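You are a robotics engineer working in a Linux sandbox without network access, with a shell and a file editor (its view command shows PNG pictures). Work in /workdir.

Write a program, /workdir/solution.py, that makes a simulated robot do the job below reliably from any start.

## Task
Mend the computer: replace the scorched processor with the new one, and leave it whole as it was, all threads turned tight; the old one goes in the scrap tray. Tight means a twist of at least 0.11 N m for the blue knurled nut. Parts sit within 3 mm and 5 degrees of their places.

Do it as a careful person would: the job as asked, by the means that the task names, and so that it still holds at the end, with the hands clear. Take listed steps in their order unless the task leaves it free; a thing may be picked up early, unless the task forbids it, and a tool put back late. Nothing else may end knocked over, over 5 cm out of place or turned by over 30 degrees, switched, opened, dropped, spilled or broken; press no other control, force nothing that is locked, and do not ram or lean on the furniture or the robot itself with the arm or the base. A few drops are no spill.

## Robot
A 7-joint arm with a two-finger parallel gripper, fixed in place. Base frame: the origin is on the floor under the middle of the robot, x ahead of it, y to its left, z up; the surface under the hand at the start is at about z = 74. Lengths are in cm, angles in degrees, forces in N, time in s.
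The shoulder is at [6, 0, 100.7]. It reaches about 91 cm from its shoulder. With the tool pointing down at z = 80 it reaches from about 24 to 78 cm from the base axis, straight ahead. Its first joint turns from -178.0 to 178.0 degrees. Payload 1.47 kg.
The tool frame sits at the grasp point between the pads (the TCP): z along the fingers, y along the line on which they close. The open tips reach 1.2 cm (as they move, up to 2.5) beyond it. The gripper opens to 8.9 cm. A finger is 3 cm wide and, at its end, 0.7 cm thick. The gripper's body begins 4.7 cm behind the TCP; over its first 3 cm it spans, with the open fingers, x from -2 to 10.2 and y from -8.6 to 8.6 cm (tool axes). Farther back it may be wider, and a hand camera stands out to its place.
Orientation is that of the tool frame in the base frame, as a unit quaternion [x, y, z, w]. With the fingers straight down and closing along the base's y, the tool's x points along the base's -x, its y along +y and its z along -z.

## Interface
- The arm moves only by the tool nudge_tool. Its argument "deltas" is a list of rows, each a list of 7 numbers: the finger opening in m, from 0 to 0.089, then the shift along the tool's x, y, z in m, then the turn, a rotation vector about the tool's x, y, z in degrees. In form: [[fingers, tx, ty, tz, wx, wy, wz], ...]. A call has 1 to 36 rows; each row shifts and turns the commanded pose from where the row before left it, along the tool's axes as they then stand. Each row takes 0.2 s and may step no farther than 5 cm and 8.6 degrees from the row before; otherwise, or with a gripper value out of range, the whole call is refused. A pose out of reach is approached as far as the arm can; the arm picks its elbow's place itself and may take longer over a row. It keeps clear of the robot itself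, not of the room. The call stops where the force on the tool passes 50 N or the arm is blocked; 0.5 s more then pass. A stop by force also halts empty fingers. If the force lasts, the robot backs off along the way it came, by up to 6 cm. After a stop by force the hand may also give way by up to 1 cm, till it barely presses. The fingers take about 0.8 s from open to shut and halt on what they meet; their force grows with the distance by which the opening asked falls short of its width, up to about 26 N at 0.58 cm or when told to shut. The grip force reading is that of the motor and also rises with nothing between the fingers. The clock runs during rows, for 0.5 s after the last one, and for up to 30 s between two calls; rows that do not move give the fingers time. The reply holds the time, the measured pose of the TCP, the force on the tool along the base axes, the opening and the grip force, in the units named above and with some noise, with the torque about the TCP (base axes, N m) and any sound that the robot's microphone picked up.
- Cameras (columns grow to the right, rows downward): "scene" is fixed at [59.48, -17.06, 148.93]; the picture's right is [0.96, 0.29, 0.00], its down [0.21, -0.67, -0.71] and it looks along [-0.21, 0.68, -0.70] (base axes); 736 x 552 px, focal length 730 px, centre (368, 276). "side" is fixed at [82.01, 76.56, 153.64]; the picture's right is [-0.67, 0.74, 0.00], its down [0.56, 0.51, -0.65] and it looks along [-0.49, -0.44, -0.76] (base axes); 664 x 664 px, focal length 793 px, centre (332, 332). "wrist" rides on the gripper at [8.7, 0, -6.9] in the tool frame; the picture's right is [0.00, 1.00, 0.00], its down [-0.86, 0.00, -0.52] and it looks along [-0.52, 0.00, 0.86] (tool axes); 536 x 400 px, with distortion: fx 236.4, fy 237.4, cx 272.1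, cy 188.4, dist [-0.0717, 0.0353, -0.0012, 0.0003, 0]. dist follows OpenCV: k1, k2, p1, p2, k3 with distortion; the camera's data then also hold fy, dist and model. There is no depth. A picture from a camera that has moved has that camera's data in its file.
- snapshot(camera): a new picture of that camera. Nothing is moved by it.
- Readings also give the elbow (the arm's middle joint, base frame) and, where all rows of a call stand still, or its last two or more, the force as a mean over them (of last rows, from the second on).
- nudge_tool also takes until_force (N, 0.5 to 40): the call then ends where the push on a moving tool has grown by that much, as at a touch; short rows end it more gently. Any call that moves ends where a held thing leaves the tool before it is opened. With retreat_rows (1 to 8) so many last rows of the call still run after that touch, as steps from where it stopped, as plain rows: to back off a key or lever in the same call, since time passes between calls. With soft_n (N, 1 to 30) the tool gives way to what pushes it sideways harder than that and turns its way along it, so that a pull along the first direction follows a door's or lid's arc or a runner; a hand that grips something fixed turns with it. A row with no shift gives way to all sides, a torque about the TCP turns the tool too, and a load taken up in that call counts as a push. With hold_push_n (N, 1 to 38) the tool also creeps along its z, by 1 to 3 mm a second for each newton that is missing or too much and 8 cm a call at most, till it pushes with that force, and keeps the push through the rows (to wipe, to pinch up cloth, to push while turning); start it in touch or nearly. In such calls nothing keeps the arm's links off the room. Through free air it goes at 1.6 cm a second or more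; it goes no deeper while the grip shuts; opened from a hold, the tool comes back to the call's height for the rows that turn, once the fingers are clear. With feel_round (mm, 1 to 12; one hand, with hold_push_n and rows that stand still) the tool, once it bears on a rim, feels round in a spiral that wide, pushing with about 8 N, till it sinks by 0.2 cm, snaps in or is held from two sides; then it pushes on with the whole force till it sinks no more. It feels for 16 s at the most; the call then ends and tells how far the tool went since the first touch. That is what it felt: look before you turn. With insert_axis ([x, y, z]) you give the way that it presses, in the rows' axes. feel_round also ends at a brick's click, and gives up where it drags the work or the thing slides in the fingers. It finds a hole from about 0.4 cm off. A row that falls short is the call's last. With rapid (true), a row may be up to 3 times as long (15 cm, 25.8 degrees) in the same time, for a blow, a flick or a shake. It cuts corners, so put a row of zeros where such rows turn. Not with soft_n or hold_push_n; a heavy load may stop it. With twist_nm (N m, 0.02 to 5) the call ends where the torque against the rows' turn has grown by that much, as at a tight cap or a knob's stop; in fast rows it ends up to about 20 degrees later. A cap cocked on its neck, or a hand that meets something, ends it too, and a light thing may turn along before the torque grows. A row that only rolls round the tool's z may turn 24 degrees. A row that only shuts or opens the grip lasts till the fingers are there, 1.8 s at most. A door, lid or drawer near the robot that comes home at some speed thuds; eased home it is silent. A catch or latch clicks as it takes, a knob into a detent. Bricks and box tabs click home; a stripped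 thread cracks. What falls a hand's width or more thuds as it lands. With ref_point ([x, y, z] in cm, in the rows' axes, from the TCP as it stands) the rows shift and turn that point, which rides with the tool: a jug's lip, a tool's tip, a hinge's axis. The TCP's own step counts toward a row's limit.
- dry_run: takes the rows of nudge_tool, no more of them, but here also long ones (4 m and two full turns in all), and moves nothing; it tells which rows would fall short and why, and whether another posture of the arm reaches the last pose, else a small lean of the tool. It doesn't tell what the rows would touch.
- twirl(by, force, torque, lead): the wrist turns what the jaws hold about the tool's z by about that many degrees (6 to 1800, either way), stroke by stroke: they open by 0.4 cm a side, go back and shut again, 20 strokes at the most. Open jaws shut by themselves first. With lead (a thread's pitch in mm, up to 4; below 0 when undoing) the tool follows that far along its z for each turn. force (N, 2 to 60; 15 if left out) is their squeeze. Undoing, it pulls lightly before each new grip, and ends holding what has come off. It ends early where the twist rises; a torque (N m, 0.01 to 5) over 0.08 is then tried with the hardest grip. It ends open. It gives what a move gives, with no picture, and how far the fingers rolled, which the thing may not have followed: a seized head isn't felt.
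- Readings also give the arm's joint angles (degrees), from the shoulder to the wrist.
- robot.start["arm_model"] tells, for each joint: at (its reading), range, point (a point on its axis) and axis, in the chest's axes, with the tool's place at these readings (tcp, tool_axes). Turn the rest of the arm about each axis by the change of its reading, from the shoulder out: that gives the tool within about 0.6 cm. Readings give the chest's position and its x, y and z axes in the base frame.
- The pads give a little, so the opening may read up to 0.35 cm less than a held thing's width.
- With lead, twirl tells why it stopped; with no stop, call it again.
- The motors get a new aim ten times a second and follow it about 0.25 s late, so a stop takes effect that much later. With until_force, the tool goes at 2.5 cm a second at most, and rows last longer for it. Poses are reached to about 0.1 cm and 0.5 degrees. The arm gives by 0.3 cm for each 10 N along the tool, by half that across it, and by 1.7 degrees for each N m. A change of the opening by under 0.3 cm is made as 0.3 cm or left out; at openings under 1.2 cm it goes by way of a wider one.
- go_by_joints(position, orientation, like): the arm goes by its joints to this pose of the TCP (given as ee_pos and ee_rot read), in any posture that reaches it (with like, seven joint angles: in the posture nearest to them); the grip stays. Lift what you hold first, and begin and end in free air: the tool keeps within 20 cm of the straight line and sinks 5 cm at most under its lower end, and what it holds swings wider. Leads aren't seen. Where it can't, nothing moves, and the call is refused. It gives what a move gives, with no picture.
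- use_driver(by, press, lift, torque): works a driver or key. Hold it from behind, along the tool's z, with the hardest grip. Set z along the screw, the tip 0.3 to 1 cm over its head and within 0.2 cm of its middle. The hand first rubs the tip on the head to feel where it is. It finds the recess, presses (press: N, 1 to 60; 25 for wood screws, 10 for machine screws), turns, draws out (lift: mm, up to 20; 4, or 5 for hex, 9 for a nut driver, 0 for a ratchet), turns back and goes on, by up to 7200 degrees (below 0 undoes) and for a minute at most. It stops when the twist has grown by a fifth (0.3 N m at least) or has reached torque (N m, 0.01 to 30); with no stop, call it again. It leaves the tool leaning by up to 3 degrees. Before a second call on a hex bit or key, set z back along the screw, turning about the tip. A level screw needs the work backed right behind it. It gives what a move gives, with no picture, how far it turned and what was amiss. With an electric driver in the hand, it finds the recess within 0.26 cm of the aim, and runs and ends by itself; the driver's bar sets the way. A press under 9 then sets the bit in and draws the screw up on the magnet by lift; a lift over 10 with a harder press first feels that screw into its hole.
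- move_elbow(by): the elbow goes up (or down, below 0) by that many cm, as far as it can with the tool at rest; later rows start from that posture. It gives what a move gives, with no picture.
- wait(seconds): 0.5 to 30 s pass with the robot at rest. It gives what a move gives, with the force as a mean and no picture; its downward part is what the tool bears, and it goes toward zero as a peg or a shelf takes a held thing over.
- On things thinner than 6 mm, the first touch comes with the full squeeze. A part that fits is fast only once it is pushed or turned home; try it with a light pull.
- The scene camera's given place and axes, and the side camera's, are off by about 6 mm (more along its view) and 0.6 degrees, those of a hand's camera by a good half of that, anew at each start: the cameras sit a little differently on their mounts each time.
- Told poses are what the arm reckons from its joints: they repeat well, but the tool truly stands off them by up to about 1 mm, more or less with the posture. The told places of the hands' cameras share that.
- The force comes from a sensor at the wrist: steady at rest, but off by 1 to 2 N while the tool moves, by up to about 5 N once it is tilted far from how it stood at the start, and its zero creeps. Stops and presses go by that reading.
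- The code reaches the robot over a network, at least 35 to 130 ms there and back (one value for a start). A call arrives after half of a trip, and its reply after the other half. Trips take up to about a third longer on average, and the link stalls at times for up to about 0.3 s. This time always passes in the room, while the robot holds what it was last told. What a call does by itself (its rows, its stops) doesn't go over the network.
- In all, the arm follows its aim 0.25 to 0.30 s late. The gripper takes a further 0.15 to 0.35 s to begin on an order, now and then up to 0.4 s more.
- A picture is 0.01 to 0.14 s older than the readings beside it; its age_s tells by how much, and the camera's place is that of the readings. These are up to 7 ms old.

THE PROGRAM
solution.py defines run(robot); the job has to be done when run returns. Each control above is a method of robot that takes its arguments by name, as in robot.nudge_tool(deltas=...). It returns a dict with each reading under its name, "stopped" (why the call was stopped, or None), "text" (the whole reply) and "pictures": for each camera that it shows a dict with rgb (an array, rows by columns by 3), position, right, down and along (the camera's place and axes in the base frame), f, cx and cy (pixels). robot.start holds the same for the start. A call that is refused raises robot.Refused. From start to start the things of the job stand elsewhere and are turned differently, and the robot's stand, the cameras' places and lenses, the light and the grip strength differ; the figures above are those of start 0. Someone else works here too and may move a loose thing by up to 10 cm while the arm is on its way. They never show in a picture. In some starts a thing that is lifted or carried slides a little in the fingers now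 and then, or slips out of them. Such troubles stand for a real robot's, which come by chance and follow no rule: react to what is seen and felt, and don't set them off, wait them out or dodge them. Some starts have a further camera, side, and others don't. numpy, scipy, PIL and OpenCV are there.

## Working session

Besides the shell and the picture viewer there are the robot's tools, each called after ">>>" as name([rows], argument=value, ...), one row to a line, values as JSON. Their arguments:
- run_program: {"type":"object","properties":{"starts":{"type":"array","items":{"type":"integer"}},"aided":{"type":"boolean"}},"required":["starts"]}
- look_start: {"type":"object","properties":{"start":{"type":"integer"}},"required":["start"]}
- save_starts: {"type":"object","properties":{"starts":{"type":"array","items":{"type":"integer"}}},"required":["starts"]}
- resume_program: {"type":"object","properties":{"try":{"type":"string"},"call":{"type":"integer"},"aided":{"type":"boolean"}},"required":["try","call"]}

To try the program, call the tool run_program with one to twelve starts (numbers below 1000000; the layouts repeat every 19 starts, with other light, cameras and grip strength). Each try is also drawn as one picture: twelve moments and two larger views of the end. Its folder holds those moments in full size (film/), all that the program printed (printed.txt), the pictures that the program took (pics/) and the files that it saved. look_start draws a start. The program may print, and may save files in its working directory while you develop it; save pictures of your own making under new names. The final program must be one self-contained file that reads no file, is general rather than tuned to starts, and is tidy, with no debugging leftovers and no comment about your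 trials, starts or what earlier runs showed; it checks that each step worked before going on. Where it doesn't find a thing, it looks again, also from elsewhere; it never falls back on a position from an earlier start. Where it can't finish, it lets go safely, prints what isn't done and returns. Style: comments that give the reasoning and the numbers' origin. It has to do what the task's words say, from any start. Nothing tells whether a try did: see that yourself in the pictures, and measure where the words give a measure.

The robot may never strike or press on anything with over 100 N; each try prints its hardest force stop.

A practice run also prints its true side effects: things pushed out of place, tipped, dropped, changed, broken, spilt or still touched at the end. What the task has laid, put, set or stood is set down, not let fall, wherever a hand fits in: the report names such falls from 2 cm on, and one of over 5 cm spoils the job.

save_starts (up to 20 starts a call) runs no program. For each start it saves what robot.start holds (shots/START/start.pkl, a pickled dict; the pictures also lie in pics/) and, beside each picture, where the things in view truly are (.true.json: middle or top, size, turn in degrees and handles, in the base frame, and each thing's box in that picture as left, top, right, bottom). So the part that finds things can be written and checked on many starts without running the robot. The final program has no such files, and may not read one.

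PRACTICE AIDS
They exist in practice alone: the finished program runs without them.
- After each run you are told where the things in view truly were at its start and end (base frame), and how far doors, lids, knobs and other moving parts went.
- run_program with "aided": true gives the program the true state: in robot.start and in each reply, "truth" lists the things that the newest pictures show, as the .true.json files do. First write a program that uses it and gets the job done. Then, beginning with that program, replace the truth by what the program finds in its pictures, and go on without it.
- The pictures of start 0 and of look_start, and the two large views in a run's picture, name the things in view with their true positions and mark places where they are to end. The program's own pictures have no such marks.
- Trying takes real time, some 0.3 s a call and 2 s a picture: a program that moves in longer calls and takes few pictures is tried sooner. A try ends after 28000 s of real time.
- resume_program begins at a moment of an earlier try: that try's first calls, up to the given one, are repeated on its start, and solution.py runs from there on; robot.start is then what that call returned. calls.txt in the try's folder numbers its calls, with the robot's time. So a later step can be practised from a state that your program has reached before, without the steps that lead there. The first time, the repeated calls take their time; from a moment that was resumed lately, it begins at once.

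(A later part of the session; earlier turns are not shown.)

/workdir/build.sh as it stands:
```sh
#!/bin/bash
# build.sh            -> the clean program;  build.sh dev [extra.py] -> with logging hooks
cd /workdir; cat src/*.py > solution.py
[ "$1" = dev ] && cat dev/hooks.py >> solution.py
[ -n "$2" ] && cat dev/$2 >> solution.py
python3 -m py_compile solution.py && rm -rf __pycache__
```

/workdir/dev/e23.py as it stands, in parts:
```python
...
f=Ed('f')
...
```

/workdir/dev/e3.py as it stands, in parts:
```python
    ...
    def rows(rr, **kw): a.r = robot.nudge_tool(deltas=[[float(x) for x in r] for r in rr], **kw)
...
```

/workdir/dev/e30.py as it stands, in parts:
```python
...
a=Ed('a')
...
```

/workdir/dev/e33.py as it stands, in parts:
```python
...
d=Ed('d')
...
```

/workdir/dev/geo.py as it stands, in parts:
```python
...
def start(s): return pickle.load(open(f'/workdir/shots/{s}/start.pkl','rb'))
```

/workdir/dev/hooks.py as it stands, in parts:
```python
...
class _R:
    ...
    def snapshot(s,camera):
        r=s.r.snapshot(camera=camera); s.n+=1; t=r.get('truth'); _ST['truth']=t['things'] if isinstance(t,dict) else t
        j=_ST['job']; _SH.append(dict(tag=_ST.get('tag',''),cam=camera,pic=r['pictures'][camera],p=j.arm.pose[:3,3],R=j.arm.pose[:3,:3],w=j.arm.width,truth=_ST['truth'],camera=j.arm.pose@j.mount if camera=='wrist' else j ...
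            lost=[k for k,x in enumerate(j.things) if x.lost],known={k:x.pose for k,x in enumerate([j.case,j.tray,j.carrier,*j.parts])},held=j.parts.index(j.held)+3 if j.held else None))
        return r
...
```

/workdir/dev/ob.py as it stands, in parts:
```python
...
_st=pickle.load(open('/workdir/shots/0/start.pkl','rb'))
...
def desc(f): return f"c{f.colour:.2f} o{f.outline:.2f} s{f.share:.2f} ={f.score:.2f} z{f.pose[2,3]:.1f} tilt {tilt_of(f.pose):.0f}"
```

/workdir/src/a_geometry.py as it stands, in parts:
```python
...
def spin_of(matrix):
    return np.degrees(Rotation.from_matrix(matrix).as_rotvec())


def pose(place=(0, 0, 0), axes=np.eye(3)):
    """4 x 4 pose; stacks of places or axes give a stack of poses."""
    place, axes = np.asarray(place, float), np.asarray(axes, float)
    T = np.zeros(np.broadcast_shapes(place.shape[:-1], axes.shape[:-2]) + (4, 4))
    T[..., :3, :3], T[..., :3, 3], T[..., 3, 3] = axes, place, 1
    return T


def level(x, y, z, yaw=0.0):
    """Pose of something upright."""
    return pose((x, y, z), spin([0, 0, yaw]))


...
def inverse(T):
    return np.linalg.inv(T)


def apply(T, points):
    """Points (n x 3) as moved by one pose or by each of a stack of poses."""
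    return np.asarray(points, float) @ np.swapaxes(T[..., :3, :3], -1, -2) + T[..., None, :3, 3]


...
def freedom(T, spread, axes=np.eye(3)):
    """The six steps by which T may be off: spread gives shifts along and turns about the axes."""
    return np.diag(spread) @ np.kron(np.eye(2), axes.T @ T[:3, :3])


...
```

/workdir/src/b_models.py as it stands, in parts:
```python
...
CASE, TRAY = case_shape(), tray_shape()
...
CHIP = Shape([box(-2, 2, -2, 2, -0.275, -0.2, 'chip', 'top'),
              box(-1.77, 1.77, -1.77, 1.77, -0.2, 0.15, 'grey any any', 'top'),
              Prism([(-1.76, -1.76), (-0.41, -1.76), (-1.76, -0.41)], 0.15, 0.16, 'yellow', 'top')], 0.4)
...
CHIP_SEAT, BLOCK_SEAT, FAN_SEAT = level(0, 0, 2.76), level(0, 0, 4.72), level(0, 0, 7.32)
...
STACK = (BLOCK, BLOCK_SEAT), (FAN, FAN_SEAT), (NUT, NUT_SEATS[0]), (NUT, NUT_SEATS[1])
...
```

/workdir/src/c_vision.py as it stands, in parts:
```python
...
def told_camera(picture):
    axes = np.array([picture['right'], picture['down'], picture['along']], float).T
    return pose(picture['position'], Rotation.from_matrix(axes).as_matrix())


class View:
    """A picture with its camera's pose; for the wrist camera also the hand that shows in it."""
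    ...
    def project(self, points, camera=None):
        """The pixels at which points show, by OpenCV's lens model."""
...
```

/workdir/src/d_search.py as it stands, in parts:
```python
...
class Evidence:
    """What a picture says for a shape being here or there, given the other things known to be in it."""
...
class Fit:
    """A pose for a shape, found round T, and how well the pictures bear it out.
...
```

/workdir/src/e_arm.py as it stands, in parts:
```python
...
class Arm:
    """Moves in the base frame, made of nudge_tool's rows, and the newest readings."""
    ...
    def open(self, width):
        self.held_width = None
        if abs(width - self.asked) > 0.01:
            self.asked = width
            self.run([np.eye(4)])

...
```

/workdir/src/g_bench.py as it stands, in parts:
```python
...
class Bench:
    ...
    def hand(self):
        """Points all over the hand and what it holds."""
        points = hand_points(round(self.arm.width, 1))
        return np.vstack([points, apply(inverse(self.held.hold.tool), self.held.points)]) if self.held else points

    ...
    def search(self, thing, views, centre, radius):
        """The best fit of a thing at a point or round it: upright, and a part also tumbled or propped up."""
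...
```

```bash
cd /workdir/dev && cat ../runs/025_start110/pics/415_wrist.json | head -c 900; cat > pv.py <<'EOF'
from ob import *
import json
TOLD=inverse(Arm(_Rb).pose)@told_camera(_st['pictures']['wrist'])
def pv(run,name,width=8.89):
    j=json.load(open(f'/workdir/runs/{run}/pics/{name}.json')); j['rgb']=cv2.imread(f'/workdir/runs/{run}/pics/{name}.png')[...,::-1]
    j=dict(j); 
    C=told_camera(j); return View(j,C,*((C@inverse(TOLD),width) if 'wrist' in name else ()))
EOF
cat > t25.py <<'EOF'
from pv import *
T=level(44.2,44.15,74,-45); rows=[]
for n in (363,366,369,415,418,421,429,432):
    v=pv('025_start110',f'{n}_wrist'); ev=[Evidence(v,CASE,[(CHIP,T@CHIP_SEAT)])]; f=Fit(ev,T,freedom(T,(.4,.4,.4,.5,.5,1))); print(n,desc(f))
    if n in (415,418,421): rows.append(np.vstack([v.image[...,::-1],np.dstack([v.layers['board'],v.layers['grey'],v.layers['nut']])*255]))
cv2.imwrite('../v/a.png',cv2.resize(np.hstack(rows),None,fx=.8,fy=.8,interpolation=cv2.INTER_AREA))
EOF
python3 t25.py
```

```text
{"position": [37.98, 50.35, 89.83], "right": [0.7057, 0.7086, -0.0027], "down": [0.6078, -0.6032, 0.5164], "along": [0.3642, -0.3661, -0.8564], "f": 236.4, "cx": 272.1, "cy": 188.4, "fy": 237.4, "dist": [-0.0717, 0.0353, -0.0012, 0.0003, 0], "model": "radial", "age_s": 0.092}Traceback (most recent call last):
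  File "/workdir/dev/t25.py", line 1, in <module>
    from pv import *
  File "/workdir/dev/pv.py", line 3, in <module>
    TOLD=inverse(Arm(_Rb).pose)@told_camera(_st['pictures']['wrist'])
                     ^^^
NameError: name '_Rb' is not defined
```

View /workdir/v/a.png

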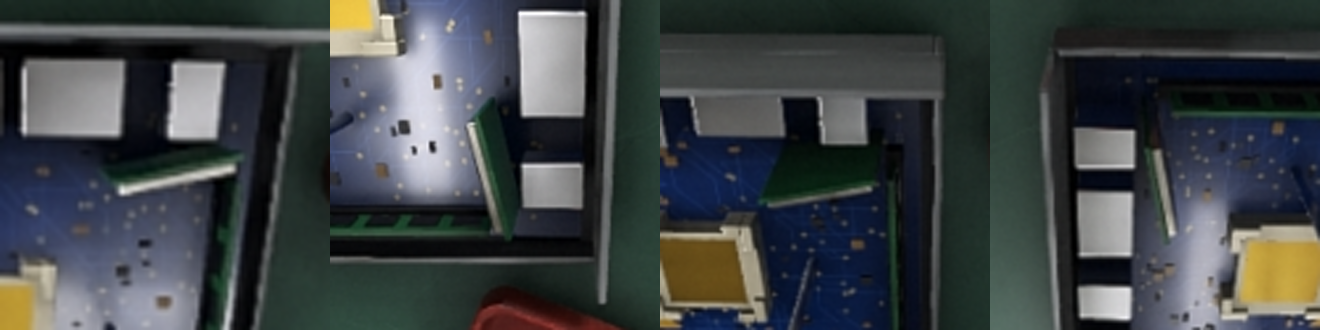

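```bash
cd /workdir/dev && sed -i 's/^import json/import json\nfrom ob import _Rb,_st/' pv.py && python3 t25.py
```

```text
363 c0.14 o0.79 s0.91 =2.23 z74.2 tilt 0
366 c0.06 o0.80 s0.92 =2.18 z74.2 tilt 0
369 c0.12 o0.77 s0.88 =2.16 z74.2 tilt 0
415 c0.14 o0.73 s0.80 =2.03 z74.6 tilt 0
418 c0.06 o0.79 s0.85 =2.09 z74.6 tilt 0
421 c0.12 o0.77 s0.83 =2.10 z74.5 tilt 0
429 c0.08 o0.76 s0.92 =2.14 z74.6 tilt 0
432 c0.06 o0.80 s0.86 =2.12 z74.6 tilt 0[ WARN:0@5.709] global loadsave.cpp:1063 imwrite_ Unsupported depth image for selected encoder is fallbacked to CV_8U.
```

View /workdir/v/a.png

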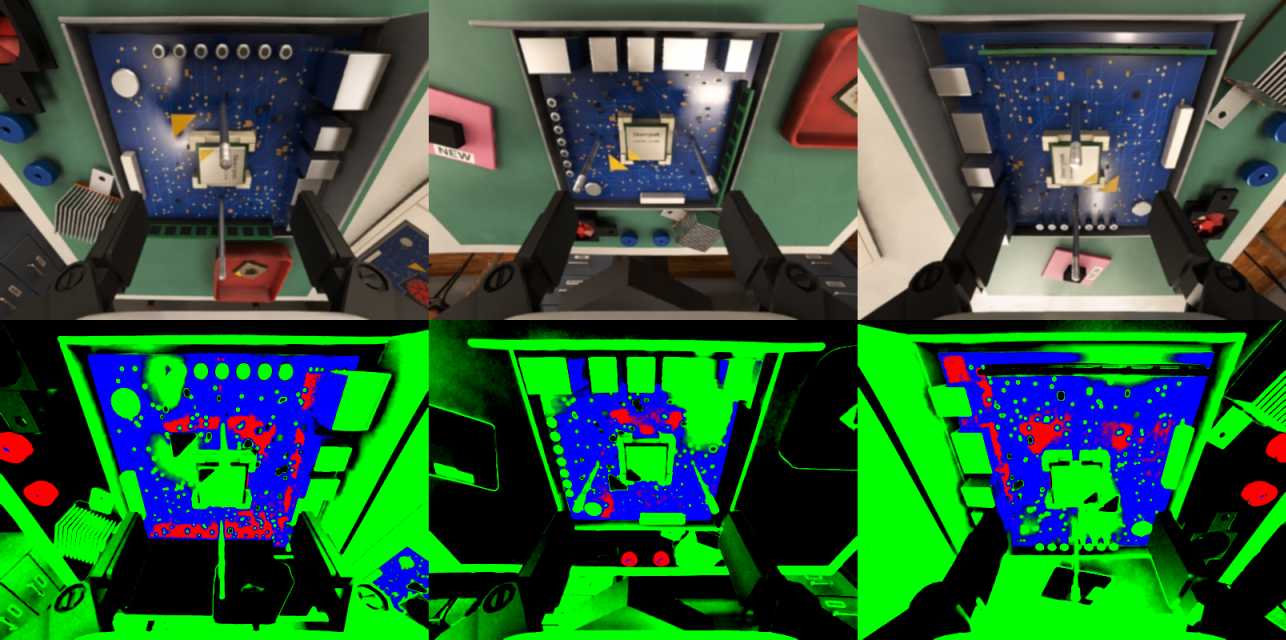

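```bash
cd /workdir/dev && cat > t26.py <<'EOF'
from pv import *
T=level(44.2,44.15,74,-45)
for n in (316,360,392,426,439,363,421,366,418,369,415):
    v=pv('025_start110',f'{n}_wrist'); ev=[Evidence(v,CASE,[(CHIP,T@CHIP_SEAT)])]; f=Fit(ev,T,freedom(T,(.4,.4,.4,.5,.5,1))); print(n,v.place,v.camera[:3,2],desc(f),f.pose[:3,3],spin_of(f.pose[:3,:3]@T[:3,:3].T))
a,b=pv('025_start110','360_wrist'),pv('025_start110','426_wrist'); c,d=pv('025_start110','366_wrist'),pv('025_start110','418_wrist')
g=lambda v:v.image.mean(2)
cv2.imwrite('../v/a.png',np.uint8(np.hstack([np.dstack([g(a),g(a),g(b)]),np.dstack([g(c),g(c),g(d)])])))
EOF
python3 t26.py; sed -n '370,416p' ../runs/025_start110/calls.txt | awk '{printf "%s:%s%s ",$1,$2,substr($4,1,1)}'
```

```text
316 [ 50.33  50.32 108.88] [-0.36 -0.37 -0.86] c0.22 o0.77 s0.97 =2.35 z74.3 tilt 0 [44.24 44.05 74.29] [ 0.13 -0.02 -0.15]
360 [ 50.33  50.51 108.75] [-0.37 -0.37 -0.85] c0.08 o0.80 s0.95 =2.24 z74.3 tilt 0 [44.22 44.06 74.3 ] [ 0.1  -0.11 -0.12]
392 [ 50.47  50.41 108.82] [-0.37 -0.37 -0.85] c0.06 o0.80 s0.93 =2.19 z74.3 tilt 0 [44.25 44.04 74.29] [ 0.07  0.08 -0.11]
426 [ 50.45  50.38 108.82] [-0.37 -0.37 -0.86] c0.07 o0.80 s0.90 =2.17 z74.6 tilt 0 [44.32 44.19 74.64] [ 0.23 -0.25 -0.01]
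439 [ 50.45  50.34 108.85] [-0.37 -0.37 -0.85] c0.07 o0.79 s0.90 =2.16 z74.6 tilt 0 [44.31 44.21 74.62] [ 0.37 -0.25 -0.02]
363 [50.34 38.1  89.91] [-0.36  0.36 -0.86] c0.14 o0.79 s0.91 =2.23 z74.2 tilt 0 [44.1  44.14 74.21] [-0.1   0.01 -0.15]
421 [50.28 38.11 89.73] [-0.36  0.37 -0.86] c0.12 o0.77 s0.83 =2.10 z74.5 tilt 0 [44.12 44.37 74.54] [ 0.11 -0.12  0.03]
366 [50.4  50.28 93.04] [-0.37 -0.36 -0.85] c0.06 o0.80 s0.92 =2.18 z74.2 tilt 0 [44.21 44.01 74.21] [-0.05  0.25 -0.2 ]
418 [50.41 50.34 92.97] [-0.36 -0.37 -0.85] c0.06 o0.79 s0.85 =2.09 z74.6 tilt 0 [44.29 44.19 74.56] [ 0.17 -0.09 -0.07]
369 [38.1  50.32 89.83] [ 0.37 -0.36 -0.86] c0.12 o0.77 s0.88 =2.16 z74.2 tilt 0 [44.33 44.16 74.16] [-0.01  0.3  -0.1 ]
415 [37.98 50.35 89.83] [ 0.36 -0.37 -0.86] c0.14 o0.73 s0.80 =2.03 z74.6 tilt 0 [44.48 44.3  74.57] [ 0.1  -0.15 -0.07]
370:694.9n 371:694.9s 372:698.6n 373:699.7n 374:699.8s 375:703.0n 376:704.7n 377:709.0n 378:710.0n 379:710.1s 380:714.4n 381:715.4n 382:715.5s 383:718.8n 384:719.9n 385:720.0s 386:723.2n 387:724.3n 388:724.4s 389:743.8n 390:744.8n 391:745.0s 392:748.5n 393:749.5n 394:749.6s 395:753.0n 396:754.0n 397:754.1s 398:757.4n 399:758.4n 400:758.5s 401:777.9n 402:778.9n 403:779.0s 404:782.3n 405:783.3n 406:783.4s 407:786.7n 408:787.7n 409:787.8s 410:805.8s 411:807.8n 412:808.8n 413:808.9s 414:812.3n 415:813.3n 416:813.4s 
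```

View /workdir/v/a.png

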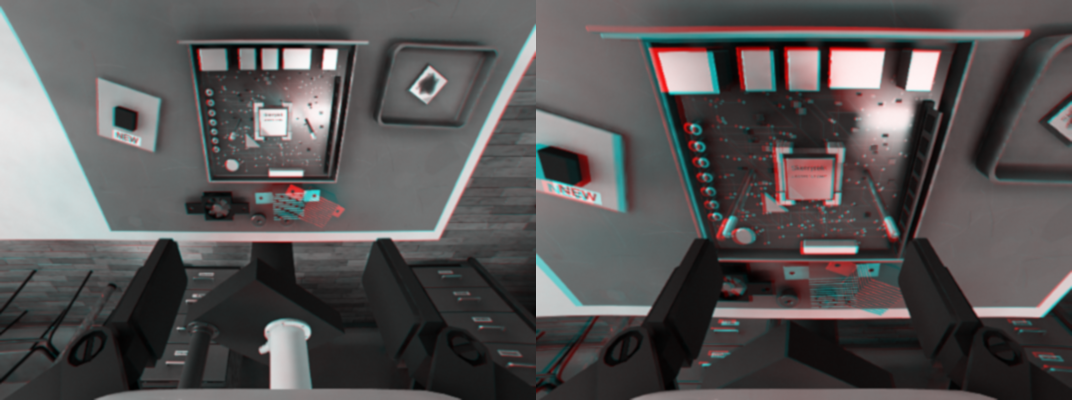

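```bash
cd /workdir/runs/025_start110 && ls film; python3 - <<'EOF'
import cv2,glob,numpy as np
f=sorted(glob.glob('film/*'))
I=[cv2.imread(x) for x in f if x.endswith(('png','jpg'))]
I=[cv2.resize(i,(480,360)) for i in I[5:11]]
cv2.imwrite('/workdir/v/a.png',np.vstack([np.hstack(I[:3]),np.hstack(I[3:])]))
EOF
grep -n "^\(38[0-9]\|39[0-9]\|41[0-9]\) " calls.txt | head -3; cd /workdir; python3 -c "
import pickle,numpy as np;s=pickle.load(open('shots/0/start.pkl','rb'));m=s['arm_model'];print({k:np.round(v,2).tolist() if k!='note' and not isinstance(v,str) else v for k,v in m.items()})"
```

```text
00_0s.png
01_49s.png
02_120s.png
03_190s.png
04_303s.png
05_465s.png
06_744s.png
07_924s.png
08_1162s.png
09_1408s.png
10_1776s.png
11_2153s.png
380:380 714.4 s nudge_tool
381:381 715.4 s nudge_tool
382:382 715.5 s snapshotTraceback (most recent call last):
  File "<string>", line 2, in <module>
    import pickle,numpy as np;s=pickle.load(open('shots/0/start.pkl','rb'));m=s['arm_model'];print({k:np.round(v,2).tolist() if k!='note' and not isinstance(v,str) else v for k,v in m.items()})
                                                                                                      ~~~~~~~~^^^^^
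    return _wrapfunc(a, 'round', decimals=decimals, out=out)
    return _wrapit(obj, method, *args, **kwds)
    result = getattr(arr, method)(*args, **kwds)
numpy._core._exceptions._UFuncOutputCastingError: Cannot cast ufunc 'multiply' output from dtype('float64') to dtype('bool') with casting rule 'same_kind'
```

View /workdir/v/a.png

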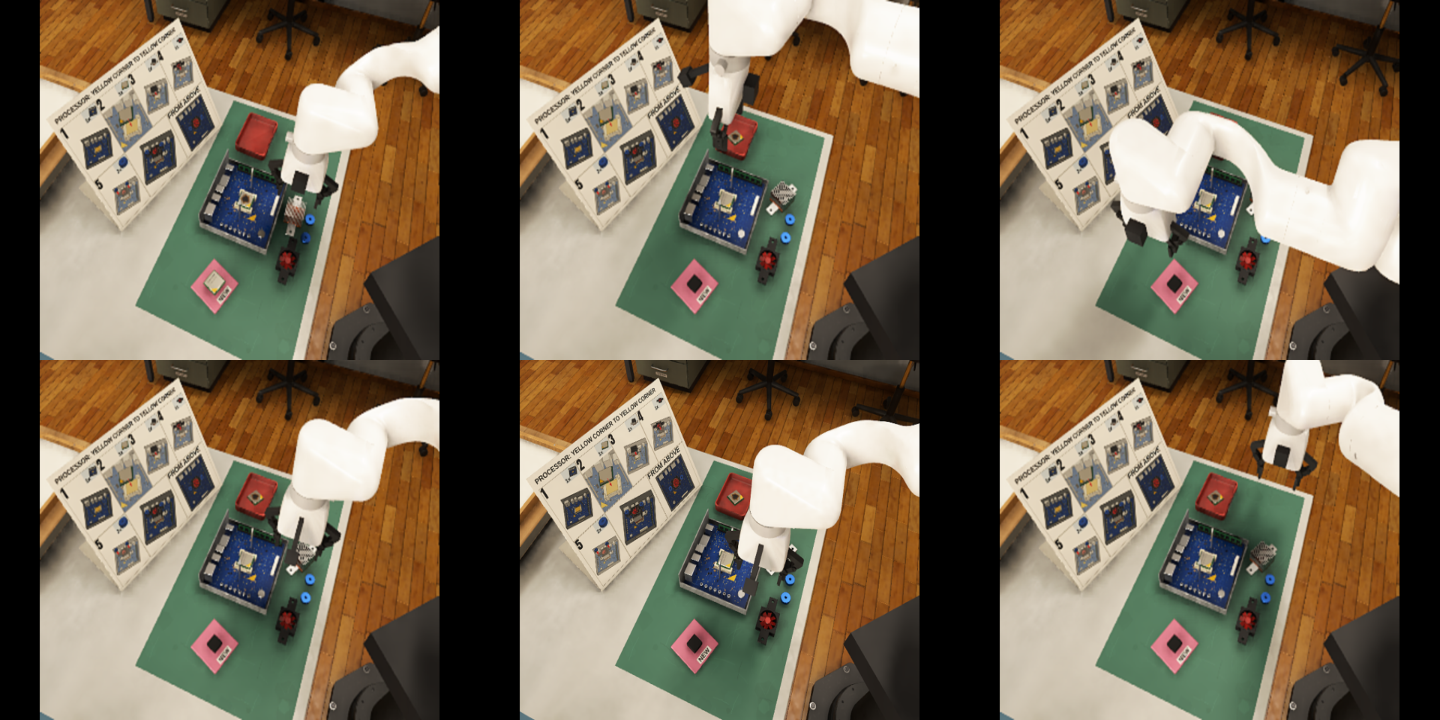

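```bash
cd /workdir/dev && cat > t27.py <<'EOF'
from pv import *
import os
run=sys.argv[1]; T=level(*map(float,sys.argv[2:6])); lo,hi,st=map(int,sys.argv[6:9])
N=[int(f[:3]) for f in sorted(os.listdir(f'../runs/{run}/pics')) if f.endswith('wrist.png') and lo<=int(f[:3])<=hi]
for n in N[::st]:
    v=pv(run,f'{n:03d}_wrist'); ev=[Evidence(v,CASE,[(CHIP,T@CHIP_SEAT)])]; f=Fit(ev,T,freedom(T,(.4,.4,.4,.3,.3,1)))
    if f.share>.6: print(n,np.round(v.place).astype(int),'s%.2f'%f.share,f.pose[:3,3]-T[:3,3])
EOF
python3 t27.py 025_start110 44.2 44.15 74 -45 360 445 1; python3 t27.py 025_start110 44.2 44.15 74 -45 446 999 12
```

```text
360 [ 50  51 109] s0.96 [ 0.02 -0.09  0.3 ]
363 [50 38 90] s0.91 [-0.1  -0.01  0.21]
366 [50 50 93] s0.92 [ 0.02 -0.14  0.21]
369 [38 50 90] s0.88 [0.13 0.01 0.16]
373 [31 26 88] s0.84 [0.05 0.19 0.04]
379 [31 26 84] s1.00 [0.03 0.15 0.15]
383 [31 26 85] s0.86 [-0.04 -0.16  0.43]
392 [ 50  50 109] s0.93 [ 0.05 -0.11  0.29]
396 [33 35 97] s0.93 [0.22 0.07 0.19]
399 [45 35 97] s0.84 [ 0.08 -0.05  0.34]
402 [45 23 97] s0.95 [-0.04  0.14  0.34]
405 [45 23 90] s0.87 [-0.03  0.23  0.42]
408 [46 35 90] s0.81 [ 0.17 -0.02  0.51]
411 [33 35 90] s0.82 [0.31 0.13 0.41]
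415 [38 50 90] s0.80 [0.27 0.15 0.57]
418 [50 50 93] s0.85 [0.09 0.04 0.56]
421 [50 38 90] s0.83 [-0.08  0.22  0.54]
426 [ 50  50 109] s0.90 [0.11 0.03 0.63]
429 [38 50 97] s0.91 [0.22 0.12 0.57]
432 [50 50 97] s0.85 [0.09 0.04 0.58]
435 [50 38 97] s0.88 [-0.1   0.19  0.53]
439 [ 50  50 109] s0.90 [0.1  0.05 0.6 ]
442 [47 39 97] s0.91 [-0.09  0.21  0.55]
445 [47 52 97] s0.89 [0.07 0.03 0.56]
448 [35 52 97] s0.86 [0.21 0.12 0.57]
487 [29 41 97] s0.83 [0.2  0.14 0.46]
565 [43 44 97] s0.86 [0.2  0.2  0.57]
603 [28 68 97] s0.84 [0.12 0.19 0.59]
642 [38 50 97] s0.90 [0.22 0.14 0.55]
680 [27 55 97] s0.88 [-0.    0.06  0.66]
717 [54 54 97] s0.81 [0.06 0.07 0.58]
756 [35 52 97] s0.89 [0.21 0.15 0.55]
794 [29 41 97] s0.85 [0.19 0.1  0.48]
871 [29 52 97] s0.89 [0.19 0.16 0.51]
908 [27 68 97] s0.90 [0.1  0.17 0.62]
```

```bash
cd /workdir && sed -n '418,424p' runs/025_start110/calls.txt; ./build.sh && cat >> solution.py <<'EOF'


def run(robot):
    s = robot.start
    print(s['time_s'], s['ee_pos'], s['ee_rot'], s['joint angles'], s['elbow'], s['ft_force'], s['chest position'], s['chest axes'])
    arm = Arm(robot)
    T = arm.pose
    robot.snapshot(camera='wrist'); robot.snapshot(camera='side'); robot.snapshot(camera='scene')
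    try:
        r = robot.go_by_joints(position=s['ee_pos'], orientation=s['ee_rot'], like=[49, 10, 0, 110, 0, 100, 0])
        print(r['ee_pos'], r['joint angles'], r['elbow'])
    except robot.Refused as e:
        print('refused', e)
    robot.wait(seconds=1)
    robot.snapshot(camera='wrist')
EOF
```

```text
418 817.8 s nudge_tool
419 817.8 s snapshot
420 836.1 s nudge_tool
421 837.1 s nudge_tool
422 837.3 s snapshot
423 840.7 s nudge_tool
424 841.7 s nudge_tool
```

>>> resume_program(try="025_start110", call=421, aided=false)

```text
start 110: the program ran to its end; ended at 842 s after 6 calls; force stops 0; side effects: none; picture: runs/026_start110/film.png
truly, at the start (base frame, cm): new processor middle [29.4, 59.2, 76.1], turned -65.0 degrees; finned cooling block middle [44.2, 44.2, 78.7], turned -45.0 degrees; processor fan middle [44.2, 44.2, 81.3], turned -45.0 degrees; blue knurled nut middle [40.9, 47.4, 83.0], turned -45.0 degrees; blue knurled nut middle [47.4, 40.9, 83.0], turned -45.0 degrees; scrap tray top [62.0, 32.4, 74.4], turned -47.0 degrees; open computer case middle [44.2, 44.2, 78.6], turned -45.0 degrees; scrap tray middle [62.0, 32.4, 75.2], turned -47.0 degrees
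truly, at the end (base frame, cm): new processor middle [44.2, 44.1, 76.8], turned -45.0 degrees; finned cooling block middle [39.3, 28.7, 75.7], turned -72.0 degrees; processor fan middle [26.7, 40.2, 74.9], turned -45.0 degrees; blue knurled nut middle [29.7, 33.2, 74.7], turned -41.0 degrees; blue knurled nut middle [33.3, 29.8, 74.7], turned -45.0 degrees; scorched processor middle [62.2, 32.6, 74.7], turned 15.0 degrees; scrap tray top [62.0, 32.4, 74.4], turned -47.0 degrees; processor carrier middle [29.4, 59.2, 74.9], turned -65.0 degrees; open computer case middle [44.2, 44.2, 78.6], turned -45.0 degrees
837.1 [20.88, 49.13, 90.03] [0.383, 0.924, 0.0, 0.0] [-76.0, -14.4, 146.9, 113.0, 9.5, 55.3, -68.6] [6.02, 11.89, 128.01] [0.4, -0.4, -0.5] [-0.01, 0.0, 100.68] [[1.0, 0.0, 0.0], [0.0, 1.0, 0.0], [0.0, 0.0, 1.0]]
[20.9, 49.15, 89.95] [26.3, 18.8, 50.9, 112.6, -17.3, 56.6, -49.6] [15.39, 9.21, 127.41]
```

```bash
cd /workdir && ./build.sh && cd runs/025_start109 && python3 - <<'EOF'
import cv2,glob,numpy as np
def last(run):
    f=sorted(glob.glob(f'../{run}/pics/*wrist.png'))[-7:-1]; return [cv2.imread(x)[60:300,130:410] for x in f[:3]]
I=last('025_start109'); J=last('025_start107')
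cv2.imwrite('/workdir/v/a.png',cv2.resize(np.vstack([np.hstack(I),np.hstack(J)]),None,fx=1.6,fy=1.6,interpolation=cv2.INTER_CUBIC))
EOF
cd ../../dev; python3 t27.py 025_start109 37.1 44.15 74 -45 1 999 7
```

```text
5 [ 43  51 110] s0.70 [-0.01 -0.24  0.21]
145 [14 33 88] s0.72 [-0.07  0.23  0.26]
240 [31 50 94] s0.75 [0.25 0.06 0.1 ]
278 [27 33 85] s0.94 [-0.76 -0.29  0.09]
316 [ 43  50 109] s0.85 [-0.07 -0.26  0.16]
357 [43 38 90] s0.88 [-0.35  0.01  0.09]
399 [31 50 93] s0.80 [0.19 0.04 0.11]
437 [43 38 95] s0.74 [-0.37  0.07  0.12]
463 [29 46 88] s0.81 [-0.07 -0.14  0.15]
619 [ 43  50 109] s0.67 [-0.1  -0.29  0.21]
741 [28 53 96] s0.73 [0.21 0.03 0.15]
776 [ 43  50 109] s0.69 [-0.05 -0.29  0.19]
```

View /workdir/v/a.png

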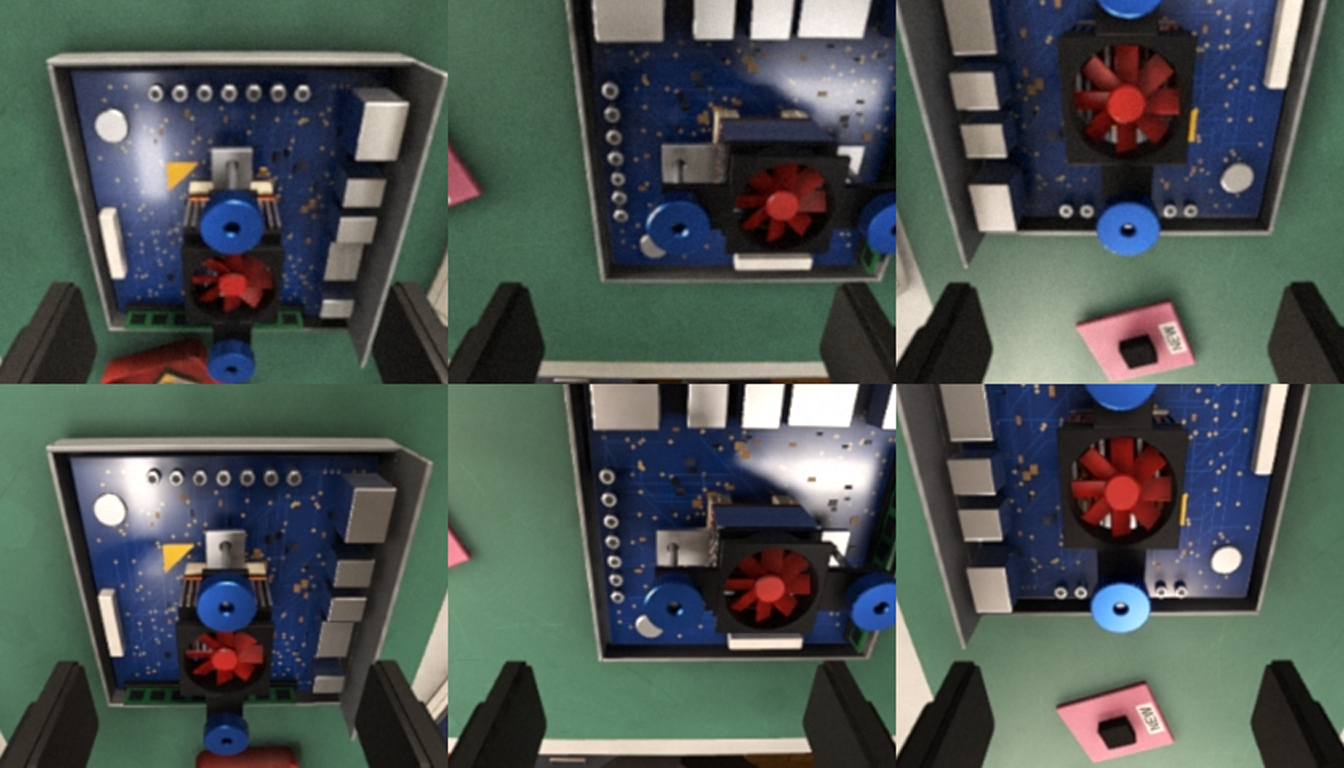

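```bash
cd /workdir/dev && cat > t28.py <<'EOF'
from pv import *
import os
def meas(run,T,sel):
    N=[f[:-4] for f in sorted(os.listdir(f'../runs/{run}/pics')) if f.endswith('wrist.png')]; V=[]
    for n in N[sel]:
        v=pv(run,n); st=[(s,T@p) for s,p in STACK]
        f=Fit([Evidence(v,CASE,st)],T,freedom(T,(.4,.4,.4,.4,.4,1))); D=T@inverse(f.pose); v.camera=D@v.camera; v.hand=[(v.hand[0][0],D@v.tool)]; V.append(v)
    out=run+' '+N[sel][0]
    for k,(s,p) in enumerate(STACK):
        f=Fit([Evidence(v,s,[(CASE,T)]+st[:k]+st[k+1:]) for v in V],T@p,freedom(T@p,(.1,.1,.2,3,3,2))); o=inverse(T@p)@f.pose
        out+=f"\n   {k} s{f.share:.2f} {o[:3,3]} {np.round(spin_of(o[:3,:3]),1)}"
    print(out)
if __name__=='__main__':
    meas('025_start109',level(37.1,44.15,74,-45),slice(-7,-1)); meas('025_start107',level(37.1,37.0,74,-45),slice(-7,-1))
    meas('025_start109',level(37.1,44.15,74,-45),slice(1,4))
EOF
python3 t28.py; cd ../runs; for r in 025_start109 025_start107 025_start104; do ls $r/pics | grep wrist.png | tail -32 | cut -c1-3 | tr '\n' ' '; echo; done
```

```text
025_start109 758_wrist
   0 s0.69 [0.01 0.07 0.03] [-0.3 -0.3 -0. ]
   1 s0.68 [0.09 0.08 0.07] [ 0.  -0.2  0.1]
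   2 s0.62 [-0.02  0.03  0.02] [-0.9 -0.2 -0. ]
   3 s0.81 [-0.01  0.01  0.06] [-1.2 -0.9  0.1]
025_start107 754_wrist
   0 s0.67 [-0.02  0.    0.03] [-0.6  0.3 -0.2]
   1 s0.71 [ 0.01 -0.06 -0.05] [ 0.2 -0.7 -0.3]
   2 s0.74 [ 0.02  0.01 -0.09] [-0.1 -1.5 -0.5]
   3 s0.75 [-0.01  0.01 -0.06] [-0.  -0.6 -0. ]
025_start109 005_wrist
   0 s0.74 [0.01 0.01 0.09] [ 0.2  0.3 -0.1]
   1 s0.60 [ 0.    0.01 -0.07] [-2.8  3.  -0.6]
   2 s0.75 [-0.02  0.03 -0.03] [-1.1  0.6  0.1]
   3 s0.68 [0.01 0.04 0.03] [-0.4 -1.  -0. ]
476 480 489 494 503 506 509 512 515 518 522 525 528 531 535 541 546 619 623 628 632 696 700 720 741 758 761 764 767 770 773 776 
404 407 410 414 422 427 446 449 453 456 460 466 470 543 547 553 558 628 632 645 661 676 689 716 734 754 757 760 763 766 769 772 
395 398 401 405 410 415 432 435 439 442 446 454 459 529 533 538 543 611 615 626 638 655 667 685 707 721 725 728 731 734 737 740 
```

```bash
cd /workdir/dev && cat > t29.py <<'EOF'
from pv import *
import os
T=level(37.1,44.15,74,-45); run='025_start109'; out=[]
def crop(n,P,r,w=8.89):
    v=pv(run,f'{n:03d}_wrist',w); p=v.project(apply(T,[P]))[0].astype(int); im=cv2.imread(f'../runs/{run}/pics/{n:03d}_wrist.png'); im=cv2.copyMakeBorder(im,99,99,99,99,0); p+=99
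    return cv2.resize(im[p[1]-r:p[1]+r,p[0]-r:p[0]+r],(330,330),interpolation=cv2.INTER_CUBIC)
N=[int(f[:3]) for f in sorted(os.listdir(f'../runs/{run}/pics')) if f.endswith('wrist.png')]
print([(n,np.round(apply(inverse(T),[pv(run,f'{n:03d}_wrist').place])[0]).astype(int).tolist()) for n in N if 395<n<500])
out=[crop(399,(-4.6,0,7.5),45),crop(399,(0,0,6.4),70),crop(437,(4.6,0,7.5),45),crop(463,(0,0,7),70)]
cv2.imwrite('../v/a.png',np.hstack(out))
EOF
python3 t29.py
```

```text
[(396, [0, 9, 19]), (399, [-9, 0, 19]), (404, [-18, -15, 14]), (409, [-18, -15, 10]), (413, [-9, 0, 19]), (428, [0, 9, 35]), (431, [-9, 0, 21]), (434, [0, 9, 21]), (437, [9, 0, 21]), (442, [-11, -18, 14]), (448, [0, 9, 35]), (451, [6, -18, 23]), (454, [-3, -9, 23]), (457, [-11, -18, 23]), (460, [-16, -13, 14]), (463, [-7, -4, 14]), (467, [2, -13, 14]), (470, [9, 0, 21]), (473, [0, 9, 21]), (476, [-9, 0, 21]), (480, [-11, -6, 14]), (489, [-11, -6, 10]), (494, [-8, -11, 11])]Traceback (most recent call last):
  File "/workdir/dev/t29.py", line 9, in <module>
    out=[crop(399,(-4.6,0,7.5),45),crop(399,(0,0,6.4),70),crop(437,(4.6,0,7.5),45),crop(463,(0,0,7),70)]
                                                                                   ~~~~^^^^^^^^^^^^^^^^
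  File "/workdir/dev/t29.py", line 6, in crop
    return cv2.resize(im[p[1]-r:p[1]+r,p[0]-r:p[0]+r],(330,330),interpolation=cv2.INTER_CUBIC)
           ~~~~~~~~~~^^^^^^^^^^^^^^^^^^^^^^^^^^^^^^^^^^^^^^^^^^^^^^^^^^^^^^^^^^^^^^^^^^^^^^^^^
cv2.error: OpenCV(4.12.0) /io/opencv/modules/imgproc/src/resize.cpp:4208: error: (-215:Assertion failed) !ssize.empty() in function 'resize'
```

View /workdir/v/a.png

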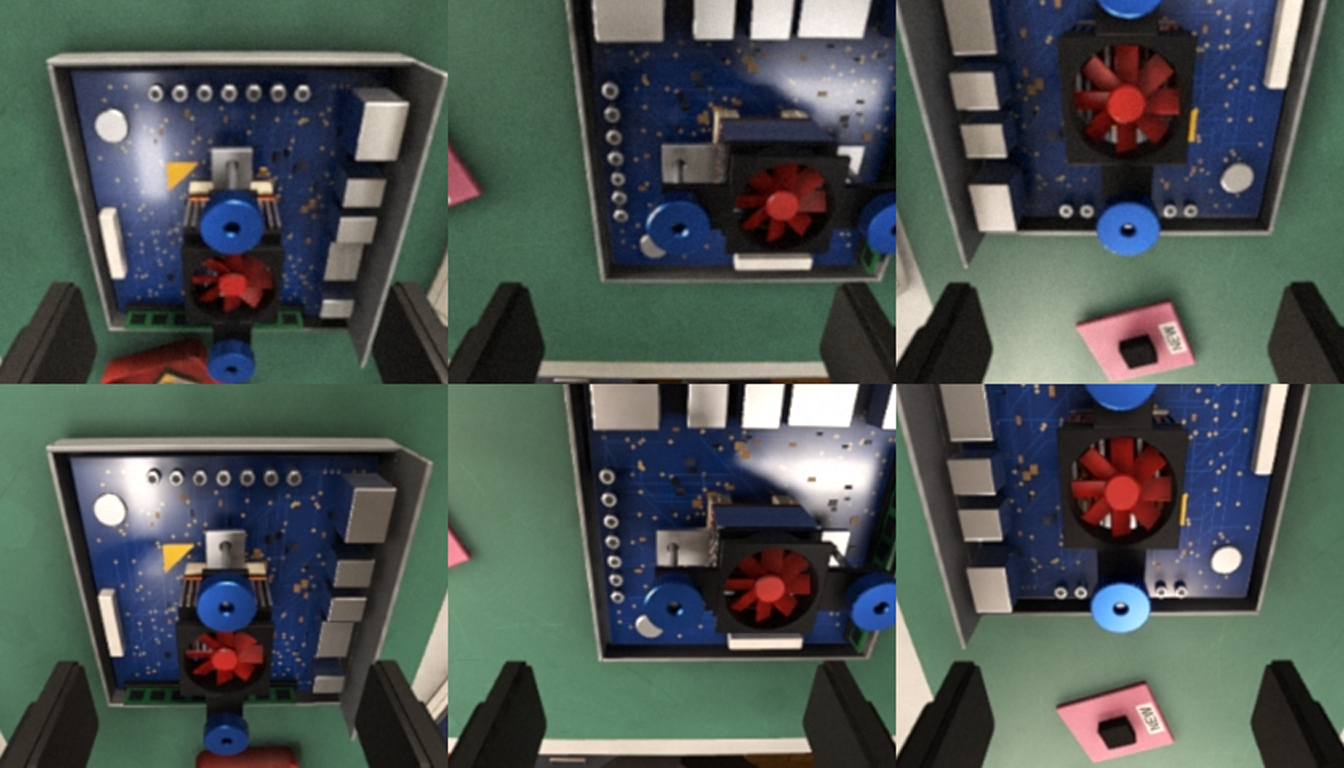

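```bash
cd /workdir/dev && sed -i 's/^out=\[crop.*/out=[crop(357,(4.6,0,8),40),crop(399,(0,0,6.4),60),crop(413,(-4.6,0,8),40),crop(431,(-4.6,0,8),40)]/; s/^print.*//' t29.py && cat >> t29.py <<'EOF'
from t28 import meas
meas(run,T,slice(N.index(431),N.index(437)+1)); meas(run,T,slice(N.index(470),N.index(476)+1))
EOF
python3 t29.py
```

```text
025_start109 431_wrist
   0 s0.66 [0.03 0.07 0.02] [-0.1  0.2 -0.1]
   1 s0.64 [0.11 0.05 0.09] [-2.8 -0.5  0.1]
   2 s0.20 [-0.04 -0.02 -0.51] [1.  2.4 0.1]
   3 s0.22 [ 0.26 -0.02  0.14] [-1.6  5.1  0.2]
025_start109 470_wrist
   0 s0.63 [ 0.02  0.03 -0.01] [ 0.9 -0.  -0.2]
   1 s0.60 [0.1  0.05 0.08] [-2.7 -0.1 -0. ]
   2 s0.27 [-0.03 -0.04 -0.71] [-0.3 -0.9 -0.3]
   3 s0.15 [ 0.16  0.05 -0.54] [ 0.2  0.7 -0. ]
```

View /workdir/v/a.png

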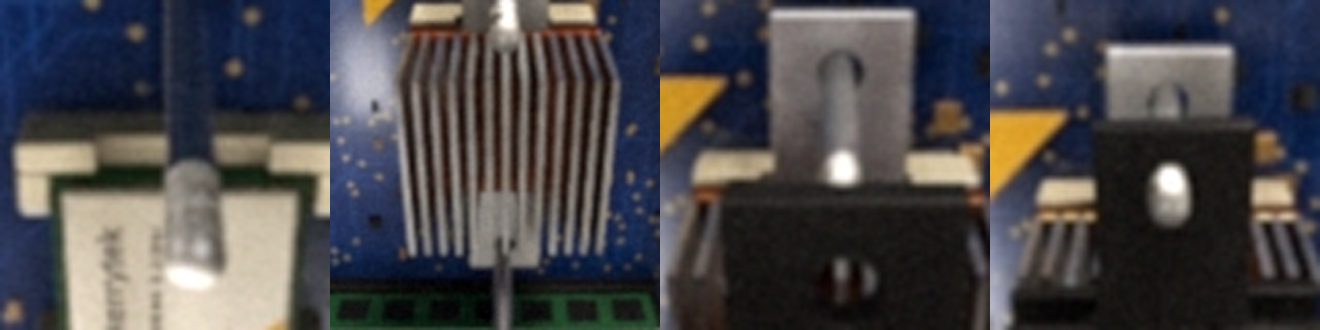

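```bash
cd /workdir/dev && cat > t30.py <<'EOF'
import re,glob,numpy as np
E={'processor':.27,'block':6.0,'fan':1.5,'nut':1.05}; R={k:[] for k in E}; F={k:[] for k in E}; visits=[]
for f in sorted(glob.glob('../runs/0[12]*/log.txt')):
    if f.split('/')[2]<'017': continue
    L=open(f).read().split('\n'); i=0
    for i,l in enumerate(L):
        if l.startswith('insert '):
            k=next(k for k in E if k in l); j=i+1; tz=z=None
            while L[j].startswith(' '):
                m=re.search(r'target \[.*, ([\d.]+)\]',L[j]); 
                if m: tz=float(m.group(1))-E[k]-.3
                m=re.search(r"until_force': 2.5\} p\[.*?, ([\d.]+)\] F\[(.*?)\]",L[j])
                if m: z=float(m.group(1)); ff=list(map(float,m.group(2).split(',')))
                j+=1
            if tz and z and not L[j].startswith(('!!','DROP')): R[k].append(round(z-tz,2)); F[k].append((ff[2],round(np.hypot(*ff[:2]),1)))
    visits.append(sum(l.startswith('twist_home') for l in L))
for k in E: print(k,sorted(R[k])); 
print(F['fan']); print(visits)
EOF
python3 t30.py; grep -h "exam.* fan" ../runs/02[0-3]*/log.txt | awk '/z 81\./' | sed 's/.*moved//' | cut -c1-45 | head -40 | paste - -
```

```text
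processor [0.0, 0.0, 0.01, 0.01, 0.01, 0.01, 0.01, 0.02, 0.02, 0.02, 0.02, 0.03, 0.03, 0.03, 0.03, 0.03, 0.04, 0.04, 0.04, 0.05, 0.06, 0.07, 0.08]
block [0.01, 0.02, 0.02, 0.03, 0.03, 0.04, 0.04, 0.04, 0.05, 0.05, 0.05, 0.05, 0.05, 0.05, 0.06, 0.06, 0.07, 0.07, 0.07, 0.08, 0.09, 0.09]
fan [-0.05, -0.03, 0.0, 0.0, 0.01, 0.01, 0.01, 0.01, 0.01, 0.02, 0.02, 0.03, 0.03, 0.04, 0.04, 0.04, 0.04, 0.06, 0.17, 0.19, 0.34, 0.42]
nut [0.46, 0.46, 0.46, 0.47, 0.48, 0.48, 0.48, 0.48, 0.48, 0.48, 0.48, 0.49, 0.49, 0.49, 0.49, 0.49, 0.5, 0.5, 0.5, 0.5, 0.51, 0.51, 0.51, 0.51, 0.51, 0.51, 0.51, 0.51, 0.51, 0.52, 0.52, 0.52, 0.52, 0.52, 0.52, 0.52, 0.52, 0.53, 0.53, 0.53, 0.54, 0.55]
[(0.8, np.float64(1.0)), (1.4, np.float64(0.4)), (0.8, np.float64(0.7)), (-0.2, np.float64(0.3)), (0.7, np.float64(0.4)), (0.8, np.float64(0.2)), (0.9, np.float64(0.6)), (0.9, np.float64(0.4)), (1.3, np.float64(0.8)), (0.7, np.float64(0.3)), (0.4, np.float64(0.3)), (0.9, np.float64(0.1)), (0.1, np.float64(0.4)), (0.3, np.float64(0.0)), (1.3, np.float64(1.2)), (0.2, np.float64(0.9)), (1.7, np.float64(1.2)), (0.5, np.float64(0.2)), (-0.1, np.float64(0.4)), (-0.3, np.float64(0.6)), (1.0, np.float64(0.8)), (0.9, np.float64(0.4))]
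[0, 0, 0, 0, 0, 0, 0, 0, 3, 5, 7, 9, 7, 7, 0, 0, 0, 0, 0, 0, 0, 0, 7, 7, 7, 0, 7, 7, 7, 7, 7, 7, 7, 7, 7, 7, 7, 0]
 [0.04, -0.04, 0.0] [-0.6, -0.1, -0.2] z 81.3	 [-0.0, 0.07, -0.02] [0.4, -0.2, 0.1] z 81.31
 [0.09, 0.0, -0.01] [-0.6, 0.2, -0.0] z 81.31	 [0.06, 0.03, -0.06] [-0.1, 0.5, -179.9] z 81
 [0.09, -0.02, -0.06] [0.2, -1.1, 179.9] z 81	 [-0.02, -0.01, 0.06] [-0.1, -0.3, -0.1] z 81
 [0.01, -0.02, -0.08] [-0.2, -0.1, -0.1] z 81	 [-0.01, 0.01, -0.01] [0.1, -0.0, 0.3] z 81.3
 [0.07, -0.03, -0.08] [-0.0, -0.6, -179.9] z 	 [0.07, -0.03, -0.05] [-0.1, -0.0, -0.4] z 81
 [-0.02, 0.04, -0.04] [0.3, 0.0, -179.8] z 81	 [-0.04, 0.03, -0.02] [0.2, -0.1, 0.1] z 81.3
 [0.03, 0.08, 0.02] [0.4, 1.0, 179.8] z 81.38	 [0.01, 0.08, 0.01] [0.3, -0.4, 180.0] z 81.3
 [-0.01, -0.03, -0.04] [-0.0, 1.4, 179.7] z 8	 [0.11, -0.05, -0.05] [0.6, 0.5, -179.5] z 81
 [-0.01, 0.08, -0.03] [-0.3, -0.4, 179.9] z 8	 [0.0, 0.07, -0.02] [0.3, 0.3, -0.1] z 81.27 
 [-0.01, 0.07, -0.01] [0.3, -0.1, 179.9] z 81	 [0.01, 0.05, -0.04] [-0.6, 0.0, 0.1] z 81.29
 [0.09, 0.03, -0.01] [-0.4, -0.3, -180.0] z 8	 [0.02, 0.06, -0.02] [0.7, -0.3, -0.1] z 81.3
 [0.02, 0.07, 0.01] [0.8, 0.2, 179.7] z 81.33	 [0.02, 0.08, 0.01] [0.6, 0.1, -0.2] z 81.33 
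 [-0.03, 0.06, -0.06] [-0.3, -0.1, 0.1] z 81.	
```

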